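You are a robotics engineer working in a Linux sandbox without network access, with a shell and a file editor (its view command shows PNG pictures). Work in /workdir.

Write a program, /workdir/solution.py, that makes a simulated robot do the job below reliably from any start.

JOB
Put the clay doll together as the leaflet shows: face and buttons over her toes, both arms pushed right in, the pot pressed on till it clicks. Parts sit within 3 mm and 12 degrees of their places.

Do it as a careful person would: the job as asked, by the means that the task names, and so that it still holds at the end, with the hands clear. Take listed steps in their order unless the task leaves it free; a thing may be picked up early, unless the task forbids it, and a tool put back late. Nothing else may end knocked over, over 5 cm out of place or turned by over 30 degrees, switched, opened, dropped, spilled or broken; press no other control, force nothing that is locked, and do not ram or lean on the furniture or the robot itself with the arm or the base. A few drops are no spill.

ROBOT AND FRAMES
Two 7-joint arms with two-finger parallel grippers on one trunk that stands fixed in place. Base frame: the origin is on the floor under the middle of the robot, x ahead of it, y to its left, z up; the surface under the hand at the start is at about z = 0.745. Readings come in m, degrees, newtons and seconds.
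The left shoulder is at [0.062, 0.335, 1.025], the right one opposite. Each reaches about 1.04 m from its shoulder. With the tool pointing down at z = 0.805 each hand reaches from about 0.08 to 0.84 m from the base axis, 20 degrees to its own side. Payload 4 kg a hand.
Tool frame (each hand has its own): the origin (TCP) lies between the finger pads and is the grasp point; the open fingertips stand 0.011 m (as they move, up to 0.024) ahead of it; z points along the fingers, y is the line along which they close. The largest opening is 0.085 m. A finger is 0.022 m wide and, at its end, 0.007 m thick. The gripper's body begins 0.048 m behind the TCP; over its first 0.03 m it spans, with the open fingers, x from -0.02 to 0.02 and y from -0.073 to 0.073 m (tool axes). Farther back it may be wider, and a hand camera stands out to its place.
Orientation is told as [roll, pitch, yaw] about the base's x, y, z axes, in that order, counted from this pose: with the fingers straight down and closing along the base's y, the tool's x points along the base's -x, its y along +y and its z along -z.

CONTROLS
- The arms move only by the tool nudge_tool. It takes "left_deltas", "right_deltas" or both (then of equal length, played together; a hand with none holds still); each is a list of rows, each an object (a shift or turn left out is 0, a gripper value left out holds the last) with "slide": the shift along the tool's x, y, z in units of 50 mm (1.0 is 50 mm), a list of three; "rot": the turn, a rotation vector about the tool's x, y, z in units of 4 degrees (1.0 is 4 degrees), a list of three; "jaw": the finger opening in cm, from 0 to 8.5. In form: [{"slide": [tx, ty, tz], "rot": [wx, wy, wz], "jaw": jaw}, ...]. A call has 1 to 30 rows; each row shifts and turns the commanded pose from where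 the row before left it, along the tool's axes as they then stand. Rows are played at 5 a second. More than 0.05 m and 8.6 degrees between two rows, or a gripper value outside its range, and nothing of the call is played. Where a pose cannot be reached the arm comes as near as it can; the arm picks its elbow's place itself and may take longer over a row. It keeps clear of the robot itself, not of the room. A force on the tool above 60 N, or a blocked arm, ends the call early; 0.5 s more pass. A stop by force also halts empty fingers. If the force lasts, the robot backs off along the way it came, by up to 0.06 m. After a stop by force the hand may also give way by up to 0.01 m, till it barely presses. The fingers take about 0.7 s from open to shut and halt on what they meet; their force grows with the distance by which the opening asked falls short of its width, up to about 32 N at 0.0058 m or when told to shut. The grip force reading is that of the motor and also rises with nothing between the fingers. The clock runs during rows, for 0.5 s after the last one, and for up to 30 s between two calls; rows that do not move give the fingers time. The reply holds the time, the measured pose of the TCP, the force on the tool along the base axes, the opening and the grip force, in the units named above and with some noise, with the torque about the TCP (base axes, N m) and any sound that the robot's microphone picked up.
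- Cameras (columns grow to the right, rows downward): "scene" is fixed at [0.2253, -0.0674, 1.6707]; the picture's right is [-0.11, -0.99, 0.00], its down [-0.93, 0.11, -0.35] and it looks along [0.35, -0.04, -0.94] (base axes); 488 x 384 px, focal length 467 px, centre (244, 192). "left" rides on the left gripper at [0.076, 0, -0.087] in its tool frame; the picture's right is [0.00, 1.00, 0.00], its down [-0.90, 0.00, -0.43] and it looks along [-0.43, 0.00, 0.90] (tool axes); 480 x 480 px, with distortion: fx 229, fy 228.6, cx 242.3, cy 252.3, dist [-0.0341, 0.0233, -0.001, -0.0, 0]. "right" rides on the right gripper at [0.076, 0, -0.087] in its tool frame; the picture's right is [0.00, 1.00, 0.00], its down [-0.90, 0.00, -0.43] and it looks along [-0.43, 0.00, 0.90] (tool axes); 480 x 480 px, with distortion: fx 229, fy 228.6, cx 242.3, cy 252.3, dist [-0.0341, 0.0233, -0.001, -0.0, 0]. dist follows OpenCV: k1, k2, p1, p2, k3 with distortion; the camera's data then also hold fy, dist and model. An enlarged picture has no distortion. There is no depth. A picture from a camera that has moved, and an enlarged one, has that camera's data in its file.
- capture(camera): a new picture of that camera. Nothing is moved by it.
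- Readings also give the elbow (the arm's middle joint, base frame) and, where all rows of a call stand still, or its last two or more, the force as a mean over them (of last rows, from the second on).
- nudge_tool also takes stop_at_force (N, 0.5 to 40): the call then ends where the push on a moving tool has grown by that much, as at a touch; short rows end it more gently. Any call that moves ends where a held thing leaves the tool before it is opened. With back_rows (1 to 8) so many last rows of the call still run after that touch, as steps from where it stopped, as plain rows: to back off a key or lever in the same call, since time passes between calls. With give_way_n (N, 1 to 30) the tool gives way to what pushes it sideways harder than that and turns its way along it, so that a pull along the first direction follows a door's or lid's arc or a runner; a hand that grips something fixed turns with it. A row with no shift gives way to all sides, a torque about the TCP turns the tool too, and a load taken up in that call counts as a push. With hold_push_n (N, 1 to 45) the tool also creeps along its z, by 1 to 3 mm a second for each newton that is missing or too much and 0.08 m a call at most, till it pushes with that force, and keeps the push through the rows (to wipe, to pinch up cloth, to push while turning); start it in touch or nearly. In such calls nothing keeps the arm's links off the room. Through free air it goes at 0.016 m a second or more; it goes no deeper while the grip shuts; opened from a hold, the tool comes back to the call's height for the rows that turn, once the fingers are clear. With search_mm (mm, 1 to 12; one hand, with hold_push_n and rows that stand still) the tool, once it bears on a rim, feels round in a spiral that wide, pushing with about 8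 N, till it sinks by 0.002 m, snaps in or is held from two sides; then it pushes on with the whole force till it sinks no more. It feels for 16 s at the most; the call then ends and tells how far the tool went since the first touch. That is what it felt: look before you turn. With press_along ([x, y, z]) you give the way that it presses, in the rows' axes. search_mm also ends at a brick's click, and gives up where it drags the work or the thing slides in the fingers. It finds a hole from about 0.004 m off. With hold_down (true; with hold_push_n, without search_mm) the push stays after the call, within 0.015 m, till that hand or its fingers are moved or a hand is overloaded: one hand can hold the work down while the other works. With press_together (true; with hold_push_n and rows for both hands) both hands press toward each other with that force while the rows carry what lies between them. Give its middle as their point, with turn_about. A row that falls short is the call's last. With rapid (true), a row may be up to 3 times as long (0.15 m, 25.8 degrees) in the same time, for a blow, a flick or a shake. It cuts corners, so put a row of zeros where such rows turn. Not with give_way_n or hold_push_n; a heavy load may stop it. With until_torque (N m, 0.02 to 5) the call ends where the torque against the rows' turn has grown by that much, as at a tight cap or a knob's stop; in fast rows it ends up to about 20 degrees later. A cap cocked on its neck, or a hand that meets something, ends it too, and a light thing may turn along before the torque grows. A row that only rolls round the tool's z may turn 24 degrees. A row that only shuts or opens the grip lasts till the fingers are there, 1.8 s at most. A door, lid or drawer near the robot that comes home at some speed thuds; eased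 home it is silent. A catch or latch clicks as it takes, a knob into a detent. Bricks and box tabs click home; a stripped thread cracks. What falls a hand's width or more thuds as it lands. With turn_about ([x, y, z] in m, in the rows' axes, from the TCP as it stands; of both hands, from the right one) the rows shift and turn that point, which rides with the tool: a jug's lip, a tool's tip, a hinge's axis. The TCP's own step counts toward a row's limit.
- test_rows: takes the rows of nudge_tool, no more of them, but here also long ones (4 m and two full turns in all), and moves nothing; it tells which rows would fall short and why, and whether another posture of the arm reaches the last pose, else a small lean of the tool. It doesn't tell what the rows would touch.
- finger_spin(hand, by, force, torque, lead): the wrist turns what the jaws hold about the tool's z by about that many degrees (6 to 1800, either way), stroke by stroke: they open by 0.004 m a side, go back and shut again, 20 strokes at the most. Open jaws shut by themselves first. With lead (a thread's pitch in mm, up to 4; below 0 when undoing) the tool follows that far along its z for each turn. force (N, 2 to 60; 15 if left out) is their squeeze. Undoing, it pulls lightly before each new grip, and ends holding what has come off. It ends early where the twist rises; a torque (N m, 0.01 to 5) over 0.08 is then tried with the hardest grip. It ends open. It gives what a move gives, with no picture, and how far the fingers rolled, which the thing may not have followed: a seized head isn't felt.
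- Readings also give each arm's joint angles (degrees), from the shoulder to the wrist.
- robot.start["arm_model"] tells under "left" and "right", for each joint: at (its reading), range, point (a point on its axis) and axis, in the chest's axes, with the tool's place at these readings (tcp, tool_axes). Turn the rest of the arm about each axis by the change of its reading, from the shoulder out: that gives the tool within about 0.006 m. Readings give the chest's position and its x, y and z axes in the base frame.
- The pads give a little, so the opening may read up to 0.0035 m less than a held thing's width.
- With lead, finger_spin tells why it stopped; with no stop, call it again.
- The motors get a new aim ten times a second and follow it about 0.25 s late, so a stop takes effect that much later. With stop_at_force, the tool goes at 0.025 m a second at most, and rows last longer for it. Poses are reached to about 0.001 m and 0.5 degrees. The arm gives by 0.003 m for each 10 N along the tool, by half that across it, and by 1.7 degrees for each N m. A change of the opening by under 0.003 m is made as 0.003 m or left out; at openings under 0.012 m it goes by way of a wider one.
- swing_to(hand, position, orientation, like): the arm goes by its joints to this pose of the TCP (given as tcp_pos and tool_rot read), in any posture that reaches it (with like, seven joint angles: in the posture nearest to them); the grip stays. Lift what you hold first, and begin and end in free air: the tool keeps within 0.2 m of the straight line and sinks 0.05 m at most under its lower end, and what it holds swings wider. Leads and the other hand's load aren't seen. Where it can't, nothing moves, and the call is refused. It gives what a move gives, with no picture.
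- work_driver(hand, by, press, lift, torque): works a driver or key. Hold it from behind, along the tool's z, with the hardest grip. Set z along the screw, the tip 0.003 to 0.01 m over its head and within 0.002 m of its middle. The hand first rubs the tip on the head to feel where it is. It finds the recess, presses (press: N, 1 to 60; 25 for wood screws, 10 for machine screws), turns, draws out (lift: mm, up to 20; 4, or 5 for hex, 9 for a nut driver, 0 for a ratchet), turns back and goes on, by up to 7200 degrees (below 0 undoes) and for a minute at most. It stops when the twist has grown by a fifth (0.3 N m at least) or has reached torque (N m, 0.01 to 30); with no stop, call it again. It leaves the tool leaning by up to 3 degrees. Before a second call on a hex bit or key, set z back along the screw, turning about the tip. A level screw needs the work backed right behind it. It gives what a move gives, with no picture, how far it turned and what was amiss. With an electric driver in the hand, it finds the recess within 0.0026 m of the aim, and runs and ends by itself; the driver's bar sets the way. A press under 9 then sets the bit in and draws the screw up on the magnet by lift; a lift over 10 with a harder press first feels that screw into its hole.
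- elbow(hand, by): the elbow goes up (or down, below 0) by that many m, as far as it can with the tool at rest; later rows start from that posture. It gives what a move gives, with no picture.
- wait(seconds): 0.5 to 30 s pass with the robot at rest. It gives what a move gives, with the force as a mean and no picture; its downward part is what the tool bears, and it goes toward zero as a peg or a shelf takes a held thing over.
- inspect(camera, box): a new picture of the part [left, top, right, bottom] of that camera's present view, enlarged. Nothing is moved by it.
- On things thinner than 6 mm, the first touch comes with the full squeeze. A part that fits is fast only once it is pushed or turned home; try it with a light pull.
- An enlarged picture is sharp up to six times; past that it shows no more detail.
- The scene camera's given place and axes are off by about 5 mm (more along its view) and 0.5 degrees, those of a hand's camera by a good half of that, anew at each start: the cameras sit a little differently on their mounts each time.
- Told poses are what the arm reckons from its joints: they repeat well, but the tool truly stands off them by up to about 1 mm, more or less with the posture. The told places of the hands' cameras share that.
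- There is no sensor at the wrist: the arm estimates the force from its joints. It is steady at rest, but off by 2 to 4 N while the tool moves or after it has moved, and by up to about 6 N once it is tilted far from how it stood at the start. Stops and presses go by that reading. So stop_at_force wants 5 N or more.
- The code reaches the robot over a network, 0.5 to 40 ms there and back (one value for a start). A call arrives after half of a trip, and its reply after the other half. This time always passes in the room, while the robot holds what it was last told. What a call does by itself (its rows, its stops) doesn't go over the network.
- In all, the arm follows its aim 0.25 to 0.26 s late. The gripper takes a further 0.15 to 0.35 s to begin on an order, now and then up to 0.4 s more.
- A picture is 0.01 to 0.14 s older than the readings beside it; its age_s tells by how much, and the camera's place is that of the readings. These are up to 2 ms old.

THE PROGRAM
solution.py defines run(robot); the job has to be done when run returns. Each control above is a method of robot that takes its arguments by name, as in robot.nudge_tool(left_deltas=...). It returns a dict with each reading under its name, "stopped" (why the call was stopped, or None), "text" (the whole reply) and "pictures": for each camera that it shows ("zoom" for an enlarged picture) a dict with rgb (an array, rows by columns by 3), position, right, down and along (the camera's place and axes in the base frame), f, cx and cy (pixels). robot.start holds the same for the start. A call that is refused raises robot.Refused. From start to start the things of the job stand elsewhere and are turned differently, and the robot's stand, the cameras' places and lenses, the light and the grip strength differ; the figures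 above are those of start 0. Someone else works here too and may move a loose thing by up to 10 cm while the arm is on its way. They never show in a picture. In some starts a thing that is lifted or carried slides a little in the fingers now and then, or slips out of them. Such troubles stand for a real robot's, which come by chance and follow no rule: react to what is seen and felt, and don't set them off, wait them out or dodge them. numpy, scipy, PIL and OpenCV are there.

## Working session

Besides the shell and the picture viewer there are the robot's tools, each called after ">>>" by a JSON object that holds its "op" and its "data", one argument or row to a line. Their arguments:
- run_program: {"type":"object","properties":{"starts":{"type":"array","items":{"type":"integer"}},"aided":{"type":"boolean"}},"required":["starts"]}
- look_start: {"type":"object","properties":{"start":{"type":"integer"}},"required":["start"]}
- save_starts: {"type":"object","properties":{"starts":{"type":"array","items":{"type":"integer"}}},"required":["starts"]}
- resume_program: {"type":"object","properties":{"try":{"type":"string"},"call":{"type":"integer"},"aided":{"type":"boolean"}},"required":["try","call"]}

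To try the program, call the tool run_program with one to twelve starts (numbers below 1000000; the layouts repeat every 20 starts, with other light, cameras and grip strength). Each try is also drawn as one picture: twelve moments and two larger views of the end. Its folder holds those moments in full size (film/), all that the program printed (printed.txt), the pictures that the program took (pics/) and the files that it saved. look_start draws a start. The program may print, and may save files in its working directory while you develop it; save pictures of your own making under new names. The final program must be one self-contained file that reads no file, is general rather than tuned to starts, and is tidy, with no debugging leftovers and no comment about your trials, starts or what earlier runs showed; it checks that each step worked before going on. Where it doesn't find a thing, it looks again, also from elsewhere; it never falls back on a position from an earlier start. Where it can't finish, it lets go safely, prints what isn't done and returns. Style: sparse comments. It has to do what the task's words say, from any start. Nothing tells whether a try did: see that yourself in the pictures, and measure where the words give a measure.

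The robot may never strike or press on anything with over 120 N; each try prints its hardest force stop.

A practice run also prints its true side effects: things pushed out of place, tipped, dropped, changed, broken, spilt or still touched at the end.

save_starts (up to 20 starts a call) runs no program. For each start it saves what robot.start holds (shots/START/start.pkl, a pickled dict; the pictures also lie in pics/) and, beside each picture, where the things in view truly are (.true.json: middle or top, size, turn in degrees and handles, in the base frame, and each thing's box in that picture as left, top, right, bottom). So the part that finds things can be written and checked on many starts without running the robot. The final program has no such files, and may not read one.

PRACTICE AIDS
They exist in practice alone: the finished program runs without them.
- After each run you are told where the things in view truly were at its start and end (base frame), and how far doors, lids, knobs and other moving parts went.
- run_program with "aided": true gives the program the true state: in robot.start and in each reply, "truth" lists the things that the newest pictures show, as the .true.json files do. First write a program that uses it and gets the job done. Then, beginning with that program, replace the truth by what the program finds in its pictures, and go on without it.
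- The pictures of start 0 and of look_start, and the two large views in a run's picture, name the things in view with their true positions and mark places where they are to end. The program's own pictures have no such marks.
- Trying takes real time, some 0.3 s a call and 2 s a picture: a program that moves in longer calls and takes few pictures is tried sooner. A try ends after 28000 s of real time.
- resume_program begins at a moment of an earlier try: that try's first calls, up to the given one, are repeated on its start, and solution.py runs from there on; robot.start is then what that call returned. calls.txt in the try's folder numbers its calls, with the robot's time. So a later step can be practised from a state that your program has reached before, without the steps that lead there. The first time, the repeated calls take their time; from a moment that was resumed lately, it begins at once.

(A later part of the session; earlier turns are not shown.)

View /tmp/a.png

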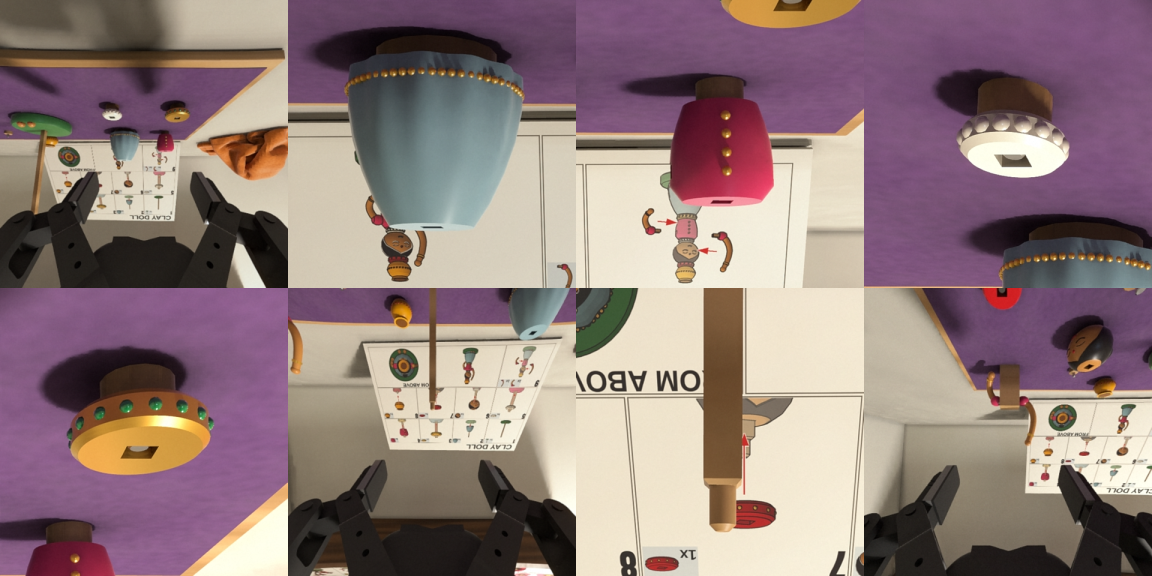

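>>> {"op": "run_program", "data": {
  "starts": [36,71,72,73,74,75,77,78],
  "aided": true
}}

```text
start 36: the program ran to its end; ended at 643 s after 357 calls; force stops 0; side effects: none; picture: runs/038_start36/film.png
truly, at the start (base frame, m): doll skirt middle [0.528, -0.01, 0.788], turned -90.0 degrees; doll belt middle [0.423, 0.07, 0.767], turned -90.0 degrees; doll bodice middle [0.528, 0.07, 0.779], turned -90.0 degrees; doll necklace middle [0.423, -0.01, 0.766], turned -90.0 degrees; doll head middle [0.444, -0.269, 0.773], turned -127.0 degrees; head pad middle [0.423, -0.34, 0.766], turned -90.0 degrees; raised arm middle [0.528, -0.314, 0.83], turned -90.0 degrees; lowered arm middle [0.52, -0.353, 0.789], turned -90.0 degrees; doll pot middle [0.592, -0.244, 0.767], turned -46.0 degrees; doll plinth middle [0.478, -0.135, 0.835], turned -90.0 degrees; doll board middle [0.478, -0.135, 0.778], turned -90.0 degrees; doll leaflet middle [0.749, -0.099, 0.878], turned -96.0 degrees; orange t-shirt middle [0.621, 0.304, 0.777], its own corners (two of the hem, then the upper outer ends) [[0.542, 0.3, 0.746], [0.614, 0.308, 0.746], [0.67, 0.206, 0.746], [0.566, 0.381, 0.746]], the middle of its top edge [0.705, 0.282, 0.75], 20% lying open
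truly, at the end (base frame, m): doll skirt middle [0.471, -0.139, 0.787], turned -87.0 degrees; doll belt middle [0.423, 0.07, 0.767], turned -90.0 degrees; doll bodice middle [0.528, 0.07, 0.779], turned -90.0 degrees; doll necklace middle [0.422, -0.009, 0.766], turned -89.0 degrees; doll head middle [0.444, -0.269, 0.773], turned -126.0 degrees; head pad middle [0.423, -0.34, 0.766], turned -90.0 degrees; raised arm middle [0.528, -0.314, 0.83], turned -90.0 degrees; lowered arm middle [0.52, -0.353, 0.789], turned -90.0 degrees; doll pot middle [0.592, -0.244, 0.767], turned -46.0 degrees; orange t-shirt middle [0.621, 0.304, 0.777], its own corners (two of the hem, then the upper outer ends) [[0.542, 0.3, 0.746], [0.614, 0.308, 0.746], [0.67, 0.206, 0.746], [0.566, 0.381, 0.746]], the middle of its top edge [0.705, 0.282, 0.75], 20% lying open; doll board middle [0.478, -0.135, 0.778], turned -90.0 degrees; doll plinth middle [0.503, -0.084, 0.835], turned -81.0 degrees
the skirt slipped out of the fingers. | the skirt won't line up. | the doll isn't where it was. | the doll isn't where it was. | the doll isn't where it was. | the doll isn't where it was. | the doll isn't where it was. | the doll isn't where it was. | the doll isn't where it was. | Not done: skirt, belt, bodice, necklace, head, pad, pot, raised arm, l 852s cpu 61s 372MB

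start 71: the program ran to its end; ended at 1116 s after 756 calls; force stops 0; side effects: none; picture: runs/038_start71/film.png
truly, at the start (base frame, m): doll skirt middle [0.628, 0.09, 0.788], turned -90.0 degrees; doll belt middle [0.523, 0.17, 0.767], turned -90.0 degrees; doll bodice middle [0.628, 0.17, 0.779], turned -90.0 degrees; doll necklace middle [0.523, 0.09, 0.766], turned -90.0 degrees; doll head middle [0.561, -0.165, 0.772], turned 143.0 degrees; head pad middle [0.523, -0.24, 0.766], turned -90.0 degrees; raised arm middle [0.628, -0.214, 0.83], turned -90.0 degrees; lowered arm middle [0.62, -0.253, 0.789], turned -90.0 degrees; doll pot middle [0.664, -0.094, 0.767], turned 144.0 degrees; doll plinth middle [0.578, -0.035, 0.835], turned -90.0 degrees; doll board middle [0.578, -0.035, 0.778], turned -90.0 degrees; orange t-shirt middle [0.721, 0.405, 0.777], its own corners (two of the hem, then the upper outer ends) [[0.642, 0.4, 0.746], [0.714, 0.408, 0.746], [0.77, 0.306, 0.746], [0.666, 0.482, 0.746]], the middle of its top edge [0.805, 0.382, 0.75], 20% lying open; doll leaflet middle [0.839, 0.039, 0.878], turned -91.0 degrees
truly, at the end (base frame, m): doll skirt middle [0.579, -0.037, 0.794], turned -89.0 degrees; doll belt middle [0.579, -0.037, 0.823], turned -89.0 degrees; doll bodice middle [0.578, -0.037, 0.843], turned -89.0 degrees; doll necklace middle [0.578, -0.037, 0.862], turned -89.0 degrees; doll head middle [0.583, -0.037, 0.883], turned -89.0 degrees; head pad middle [0.578, -0.037, 0.903], turned -89.0 degrees; raised arm middle [0.579, -0.014, 0.876], turned -92.0 degrees; lowered arm middle [0.571, -0.059, 0.834], turned -90.0 degrees; doll pot middle [0.579, -0.037, 0.92], turned 138.0 degrees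; orange t-shirt middle [0.721, 0.405, 0.777], its own corners (two of the hem, then the upper outer ends) [[0.642, 0.4, 0.746], [0.714, 0.408, 0.746], [0.77, 0.306, 0.746], [0.666, 0.482, 0.746]], the middle of its top edge [0.805, 0.382, 0.75], 20% lying open; doll plinth middle [0.579, -0.037, 0.835], turned -88.0 degrees; doll board middle [0.578, -0.035, 0.778], turned -90.0 degrees
The doll is together. 1855s cpu 161s 345MB

start 72: the program ran to its end; ended at 1212 s after 795 calls; force stops 0; side effects: none; picture: runs/038_start72/film.png
truly, at the start (base frame, m): doll skirt middle [0.628, 0.04, 0.788], turned -90.0 degrees; doll belt middle [0.523, 0.12, 0.767], turned -90.0 degrees; doll bodice middle [0.628, 0.12, 0.779], turned -90.0 degrees; doll necklace middle [0.523, 0.04, 0.766], turned -90.0 degrees; doll head middle [0.666, -0.023, 0.772], turned 99.0 degrees; head pad middle [0.523, -0.29, 0.766], turned -90.0 degrees; raised arm middle [0.628, -0.264, 0.83], turned -90.0 degrees; lowered arm middle [0.62, -0.303, 0.789], turned -90.0 degrees; doll pot middle [0.629, -0.218, 0.767], turned 105.0 degrees; doll plinth middle [0.578, -0.085, 0.835], turned -90.0 degrees; doll board middle [0.578, -0.085, 0.778], turned -90.0 degrees
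truly, at the end (base frame, m): doll skirt middle [0.577, -0.085, 0.794], turned -89.0 degrees; doll belt middle [0.577, -0.085, 0.823], turned -89.0 degrees; doll bodice middle [0.577, -0.085, 0.843], turned -89.0 degrees; doll necklace middle [0.577, -0.085, 0.862], turned -89.0 degrees; doll head middle [0.582, -0.085, 0.883], turned -89.0 degrees; raised arm middle [0.578, -0.062, 0.876], turned -93.0 degrees; lowered arm middle [0.569, -0.108, 0.835], turned -87.0 degrees; doll pot middle [0.577, -0.085, 0.92], turned -175.0 degrees; orange t-shirt middle [0.721, 0.355, 0.777], its own corners (two of the hem, then the upper outer ends) [[0.642, 0.35, 0.746], [0.714, 0.358, 0.746], [0.77, 0.256, 0.746], [0.666, 0.432, 0.746]], the middle of its top edge [0.805, 0.332, 0.75], 20% lying open; doll plinth middle [0.577, -0.085, 0.835], turned -89.0 degrees; doll board middle [0.578, -0.085, 0.778], turned -90.0 degrees
the pot isn't where it was. | The doll is together. 2028s cpu 168s 377MB

start 73: the program ran to its end; ended at 1121 s after 770 calls; force stops 0; side effects: none; picture: runs/038_start73/film.png
truly, at the start (base frame, m): doll skirt middle [0.528, 0.09, 0.788], turned -90.0 degrees; doll belt middle [0.423, 0.17, 0.767], turned -90.0 degrees; doll bodice middle [0.528, 0.17, 0.779], turned -90.0 degrees; doll necklace middle [0.423, 0.09, 0.766], turned -90.0 degrees; doll head middle [0.571, -0.068, 0.772], turned 153.0 degrees; head pad middle [0.423, -0.24, 0.766], turned -90.0 degrees; raised arm middle [0.528, -0.214, 0.83], turned -90.0 degrees; lowered arm middle [0.52, -0.253, 0.789], turned -90.0 degrees; doll pot middle [0.455, -0.164, 0.767], turned -146.0 degrees; doll plinth middle [0.478, -0.035, 0.835], turned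 -90.0 degrees; doll board middle [0.478, -0.035, 0.778], turned -90.0 degrees; doll leaflet middle [0.73, -0.087, 0.878], turned -88.0 degrees
truly, at the end (base frame, m): doll skirt middle [0.478, -0.034, 0.794], turned -88.0 degrees; doll belt middle [0.479, -0.034, 0.823], turned -88.0 degrees; doll bodice middle [0.478, -0.034, 0.843], turned -88.0 degrees; doll necklace middle [0.478, -0.034, 0.862], turned -88.0 degrees; doll head middle [0.483, -0.034, 0.883], turned -88.0 degrees; head pad middle [0.478, -0.034, 0.903], turned -88.0 degrees; raised arm middle [0.479, -0.011, 0.877], turned -92.0 degrees; lowered arm middle [0.471, -0.056, 0.834], turned -85.0 degrees; doll pot middle [0.478, -0.034, 0.92], turned 159.0 degrees; orange t-shirt middle [0.621, 0.405, 0.777], its own corners (two of the hem, then the upper outer ends) [[0.542, 0.4, 0.746], [0.614, 0.408, 0.746], [0.67, 0.306, 0.746], [0.566, 0.482, 0.746]], the middle of its top edge [0.705, 0.382, 0.75], 20% lying open; doll plinth middle [0.478, -0.034, 0.835], turned -88.0 degrees; doll board middle [0.478, -0.035, 0.778], turned -90.0 degrees; doll leaflet middle [0.73, -0.087, 0.878], turned -88.0 degrees
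The doll is together. 1906s cpu 153s 353MB

start 74: the program ran to its end; ended at 1139 s after 783 calls; force stops 0; side effects: none; picture: runs/038_start74/film.png
truly, at the start (base frame, m): doll skirt middle [0.678, 0.19, 0.788], turned -90.0 degrees; doll belt middle [0.573, 0.27, 0.767], turned -90.0 degrees; doll bodice middle [0.678, 0.27, 0.779], turned -90.0 degrees; doll necklace middle [0.573, 0.19, 0.766], turned -90.0 degrees; doll head middle [0.63, -0.039, 0.772], turned 161.0 degrees; head pad middle [0.573, -0.14, 0.766], turned -90.0 degrees; raised arm middle [0.678, -0.114, 0.83], turned -90.0 degrees; lowered arm middle [0.67, -0.153, 0.789], turned -90.0 degrees; doll pot middle [0.747, 0.022, 0.767], turned 97.0 degrees; doll plinth middle [0.628, 0.065, 0.835], turned -90.0 degrees; doll board middle [0.628, 0.065, 0.778], turned -90.0 degrees
truly, at the end (base frame, m): doll skirt middle [0.629, 0.067, 0.794], turned -93.0 degrees; doll belt middle [0.629, 0.067, 0.823], turned -93.0 degrees; doll bodice middle [0.629, 0.067, 0.843], turned -93.0 degrees; doll necklace middle [0.629, 0.067, 0.862], turned -93.0 degrees; doll head middle [0.633, 0.067, 0.883], turned -93.0 degrees; raised arm middle [0.631, 0.09, 0.876], turned -94.0 degrees; lowered arm middle [0.619, 0.045, 0.835], turned -93.0 degrees; doll pot middle [0.629, 0.067, 0.92], turned 125.0 degrees; doll plinth middle [0.629, 0.067, 0.835], turned -92.0 degrees; doll board middle [0.628, 0.065, 0.778], turned -90.0 degrees; orange t-shirt middle [0.771, 0.505, 0.777], its own corners (two of the hem, then the upper outer ends) [[0.692, 0.5, 0.746], [0.764, 0.508, 0.746], [0.82, 0.406, 0.746], [0.716, 0.582, 0.746]], the middle of its top edge [0.855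, 0.482, 0.75], 20% lying open
The doll is together. 1984s cpu 168s 349MB

start 75: the program ran to its end; ended at 1100 s after 759 calls; force stops 0; side effects: none; picture: runs/038_start75/film.png
truly, at the start (base frame, m): doll skirt middle [0.578, 0.14, 0.788], turned -90.0 degrees; doll belt middle [0.473, 0.22, 0.767], turned -90.0 degrees; doll bodice middle [0.578, 0.22, 0.779], turned -90.0 degrees; doll necklace middle [0.473, 0.14, 0.766], turned -90.0 degrees; doll head middle [0.435, -0.1, 0.772], turned -55.0 degrees; head pad middle [0.473, -0.19, 0.766], turned -90.0 degrees; raised arm middle [0.578, -0.164, 0.83], turned -90.0 degrees; lowered arm middle [0.57, -0.203, 0.789], turned -90.0 degrees; doll pot middle [0.536, -0.107, 0.767], turned -34.0 degrees; doll plinth middle [0.528, 0.015, 0.835], turned -90.0 degrees; doll board middle [0.528, 0.015, 0.778], turned -90.0 degrees
truly, at the end (base frame, m): doll skirt middle [0.528, 0.015, 0.794], turned -90.0 degrees; doll belt middle [0.528, 0.015, 0.823], turned -90.0 degrees; doll bodice middle [0.528, 0.015, 0.843], turned -90.0 degrees; doll necklace middle [0.528, 0.015, 0.862], turned -90.0 degrees; doll head middle [0.533, 0.015, 0.883], turned -90.0 degrees; lowered arm middle [0.52, -0.007, 0.835], turned -90.0 degrees; doll pot middle [0.529, 0.015, 0.92], turned -9.0 degrees; orange t-shirt middle [0.671, 0.455, 0.777], its own corners (two of the hem, then the upper outer ends) [[0.592, 0.45, 0.746], [0.664, 0.458, 0.746], [0.72, 0.356, 0.746], [0.616, 0.532, 0.746]], the middle of its top edge [0.755, 0.432, 0.75], 20% lying open; doll plinth middle [0.529, 0.015, 0.835], turned -90.0 degrees; doll board middle [0.528, 0.015, 0.778], turned -90.0 degrees
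The doll is together. 1850s cpu 150s 348MB

start 77: the program ran to its end; ended at 1140 s after 776 calls; force stops 0; side effects: none; picture: runs/038_start77/film.png
truly, at the start (base frame, m): doll skirt middle [0.678, 0.09, 0.788], turned -90.0 degrees; doll belt middle [0.573, 0.17, 0.767], turned -90.0 degrees; doll bodice middle [0.678, 0.17, 0.779], turned -90.0 degrees; doll necklace middle [0.573, 0.09, 0.766], turned -90.0 degrees; doll head middle [0.378, 0.168, 0.761], turned 3.0 degrees; head pad middle [0.573, -0.24, 0.766], turned -90.0 degrees; raised arm middle [0.678, -0.214, 0.83], turned -90.0 degrees; lowered arm middle [0.67, -0.253, 0.789], turned -90.0 degrees; doll pot middle [0.726, -0.094, 0.767], turned -173.0 degrees; doll plinth middle [0.628, -0.035, 0.835], turned -90.0 degrees; doll board middle [0.628, -0.035, 0.778], turned -90.0 degrees; orange t-shirt middle [0.771, 0.405, 0.777], its own corners (two of the hem, then the upper outer ends) [[0.692, 0.4, 0.746], [0.764, 0.408, 0.746], [0.82, 0.306, 0.746], [0.716, 0.482, 0.746]], the middle of its top edge [0.855, 0.382, 0.75], 20% lying open
truly, at the end (base frame, m): doll skirt middle [0.63, -0.035, 0.794], turned -90.0 degrees; doll belt middle [0.631, -0.035, 0.823], turned -89.0 degrees; doll bodice middle [0.63, -0.035, 0.843], turned -89.0 degrees; doll necklace middle [0.63, -0.035, 0.862], turned -89.0 degrees; doll head middle [0.635, -0.035, 0.883], turned -89.0 degrees; raised arm middle [0.631, -0.012, 0.876], turned -91.0 degrees; lowered arm middle [0.623, -0.058, 0.835], turned -85.0 degrees; doll pot middle [0.631, -0.035, 0.92], turned -148.0 degrees; doll plinth middle [0.631, -0.035, 0.835], turned -89.0 degrees; doll board middle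 [0.628, -0.035, 0.778], turned -90.0 degrees; orange t-shirt middle [0.771, 0.405, 0.777], its own corners (two of the hem, then the upper outer ends) [[0.692, 0.4, 0.746], [0.764, 0.408, 0.746], [0.82, 0.306, 0.746], [0.716, 0.482, 0.746]], the middle of its top edge [0.855, 0.382, 0.75], 20% lying open
The doll is together. 1916s cpu 153s 356MB

start 78: the program ran to its end; ended at 1153 s after 795 calls; force stops 0; side effects: none; picture: runs/038_start78/film.png
truly, at the start (base frame, m): doll skirt middle [0.528, 0.04, 0.788], turned -90.0 degrees; doll belt middle [0.423, 0.12, 0.767], turned -90.0 degrees; doll bodice middle [0.528, 0.12, 0.779], turned -90.0 degrees; doll necklace middle [0.423, 0.04, 0.766], turned -90.0 degrees; doll head middle [0.627, -0.165, 0.761], turned -91.0 degrees; head pad middle [0.423, -0.29, 0.766], turned -90.0 degrees; raised arm middle [0.528, -0.264, 0.83], turned -90.0 degrees; lowered arm middle [0.52, -0.303, 0.789], turned -90.0 degrees; doll pot middle [0.504, -0.182, 0.767], turned 115.0 degrees; doll plinth middle [0.478, -0.085, 0.835], turned -90.0 degrees; doll board middle [0.478, -0.085, 0.778], turned -90.0 degrees; doll leaflet middle [0.754, -0.03, 0.878], turned -93.0 degrees; orange t-shirt middle [0.621, 0.355, 0.777], its own corners (two of the hem, then the upper outer ends) [[0.542, 0.35, 0.746], [0.614, 0.358, 0.746], [0.67, 0.256, 0.746], [0.566, 0.432, 0.746]], the middle of its top edge [0.705, 0.332, 0.75], 20% lying open
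truly, at the end (base frame, m): doll skirt middle [0.479, -0.087, 0.794], turned -90.0 degrees; doll belt middle [0.479, -0.087, 0.823], turned -90.0 degrees; doll bodice middle [0.479, -0.087, 0.843], turned -90.0 degrees; doll necklace middle [0.479, -0.087, 0.862], turned -90.0 degrees; doll head middle [0.484, -0.087, 0.883], turned -90.0 degrees; head pad middle [0.479, -0.087, 0.903], turned -90.0 degrees; raised arm middle [0.479, -0.064, 0.876], turned -89.0 degrees; lowered arm middle [0.471, -0.11, 0.835], turned -86.0 degrees; doll pot middle [0.479, -0.087, 0.92], turned 67.0 degrees; orange t-shirt middle [0.621, 0.355, 0.777], its own corners (two of the hem, then the upper outer ends) [[0.542, 0.35, 0.746], [0.614, 0.358, 0.746], [0.67, 0.256, 0.746], [0.566, 0.432, 0.746]], the middle of its top edge [0.705, 0.332, 0.75], 20% lying open; doll plinth middle [0.479, -0.087, 0.835], turned -90.0 degrees; doll board middle [0.478, -0.085, 0.778], turned -90.0 degrees
The doll is together. 1851s cpu 164s 346MB
```

```bash
cd /workdir && cat tb lg sm build.sh && wc -l src/*.py && ls runs | tail -20
```

```text
#!/bin/bash
# tr run [n before] [n after] [k-th trouble]: log around a trouble
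/workdir/lg $1 0 9999 "${5:-zzzz}" | sed -E 's/bod.* t([0-9]) rel/t\1 rel/' | grep -v "^Trying" > /tmp/l.txt; n=$(grep -n TROUBLE /tmp/l.txt | sed -n "${4:-1}p" | cut -d: -f1); sed -n "$((n>${2:-8}?n-${2:-8}:1)),$((n+${3:-4}))p" /tmp/l.txt
#!/bin/bash
# lg run first last [exclude-regex]
f=$(ls -d /workdir/runs/$1* | head -1)/log.txt
awk -v a=$2 -v b=$3 '{n=substr($1,2)+0; if($1!~/^\[/) n=m; m=n; if(n>=a&&n<=b)print}' $f | grep -v -E "${4:-zzzz}" | sed -E 's/ +/ /g; s/\[ /[/g; s/ \]/]/g; s/TRUE //' | cut -c1-170
#!/bin/bash
# sm NNN: summary of the end of each start of a run
for d in /workdir/runs/$1_start*; do f=$d/log.txt; [ -f $f ] || continue; echo "== $(basename $d) $(grep -c TROUBLE $f) troubles, $(grep -c HAND_OVER $f) handovers"; (grep gain $f | tail -1; grep SEAT $f | tail -2 | cut -d' ' -f4- | tr '\n' ' '; echo) | sed -E 's/ +/ /g; s/\[ /[/g; s/ \]/]/g; s/^\[[0-9]+ [0-9]+s\] //'; done
#!/bin/bash
# build.sh [extra files]: solution.py = src/*.py + extras (none = final)
cd /workdir; cat src/*.py "$@" > solution.py; python3 -m py_compile solution.py; wc -l solution.py
    85 src/a_head.py
    76 src/b_kin.py
   129 src/c_mesh.py
   155 src/d_shapes.py
   342 src/e_vision.py
   102 src/f_parts.py
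   298 src/g_robot.py
   296 src/h_find.py
   227 src/i_take.py
   365 src/j_fit.py
  2075 total
036_start61
036_start62
036_start63
036_start67
036_start70
037_start36
037_start61
037_start64
037_start65
037_start66
037_start68
037_start69
038_start36
038_start71
038_start72
038_start73
038_start74
038_start75
038_start77
038_start78
```

```bash
cd /workdir && cat runs/038_start36/printed.txt | head -50; wc runs/038_start36/log.txt; grep -n -i "trouble" runs/038_start36/log.txt | head -20
```

```text
the skirt slipped out of the fingers. | the skirt won't line up. | the doll isn't where it was. | the doll isn't where it was. | the doll isn't where it was. | the doll isn't where it was. | the doll isn't where it was. | the doll isn't where it was. | the doll isn't where it was. | Not done: skirt, belt, bodice, necklace, head, pad, pot, raised arm, l 852s cpu 61s 372MB
  229  4580 23605 runs/038_start36/log.txt
48:[101 169s] TROUBLE in play : the skirt slipped out of the fingers
99:[189 323s] TROUBLE in carry_out : the skirt won't line up
164:[264 428s] TROUBLE in check_seat : the doll isn't where it was
173:[277 458s] TROUBLE in check_seat : the doll isn't where it was
182:[290 487s] TROUBLE in check_seat : the doll isn't where it was
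191:[303 516s] TROUBLE in check_seat : the doll isn't where it was
200:[316 546s] TROUBLE in check_seat : the doll isn't where it was
209:[329 575s] TROUBLE in check_seat : the doll isn't where it was
218:[342 604s] TROUBLE in check_seat : the doll isn't where it was
227:[355 634s] TROUBLE in check_seat : the doll isn't where it was
```

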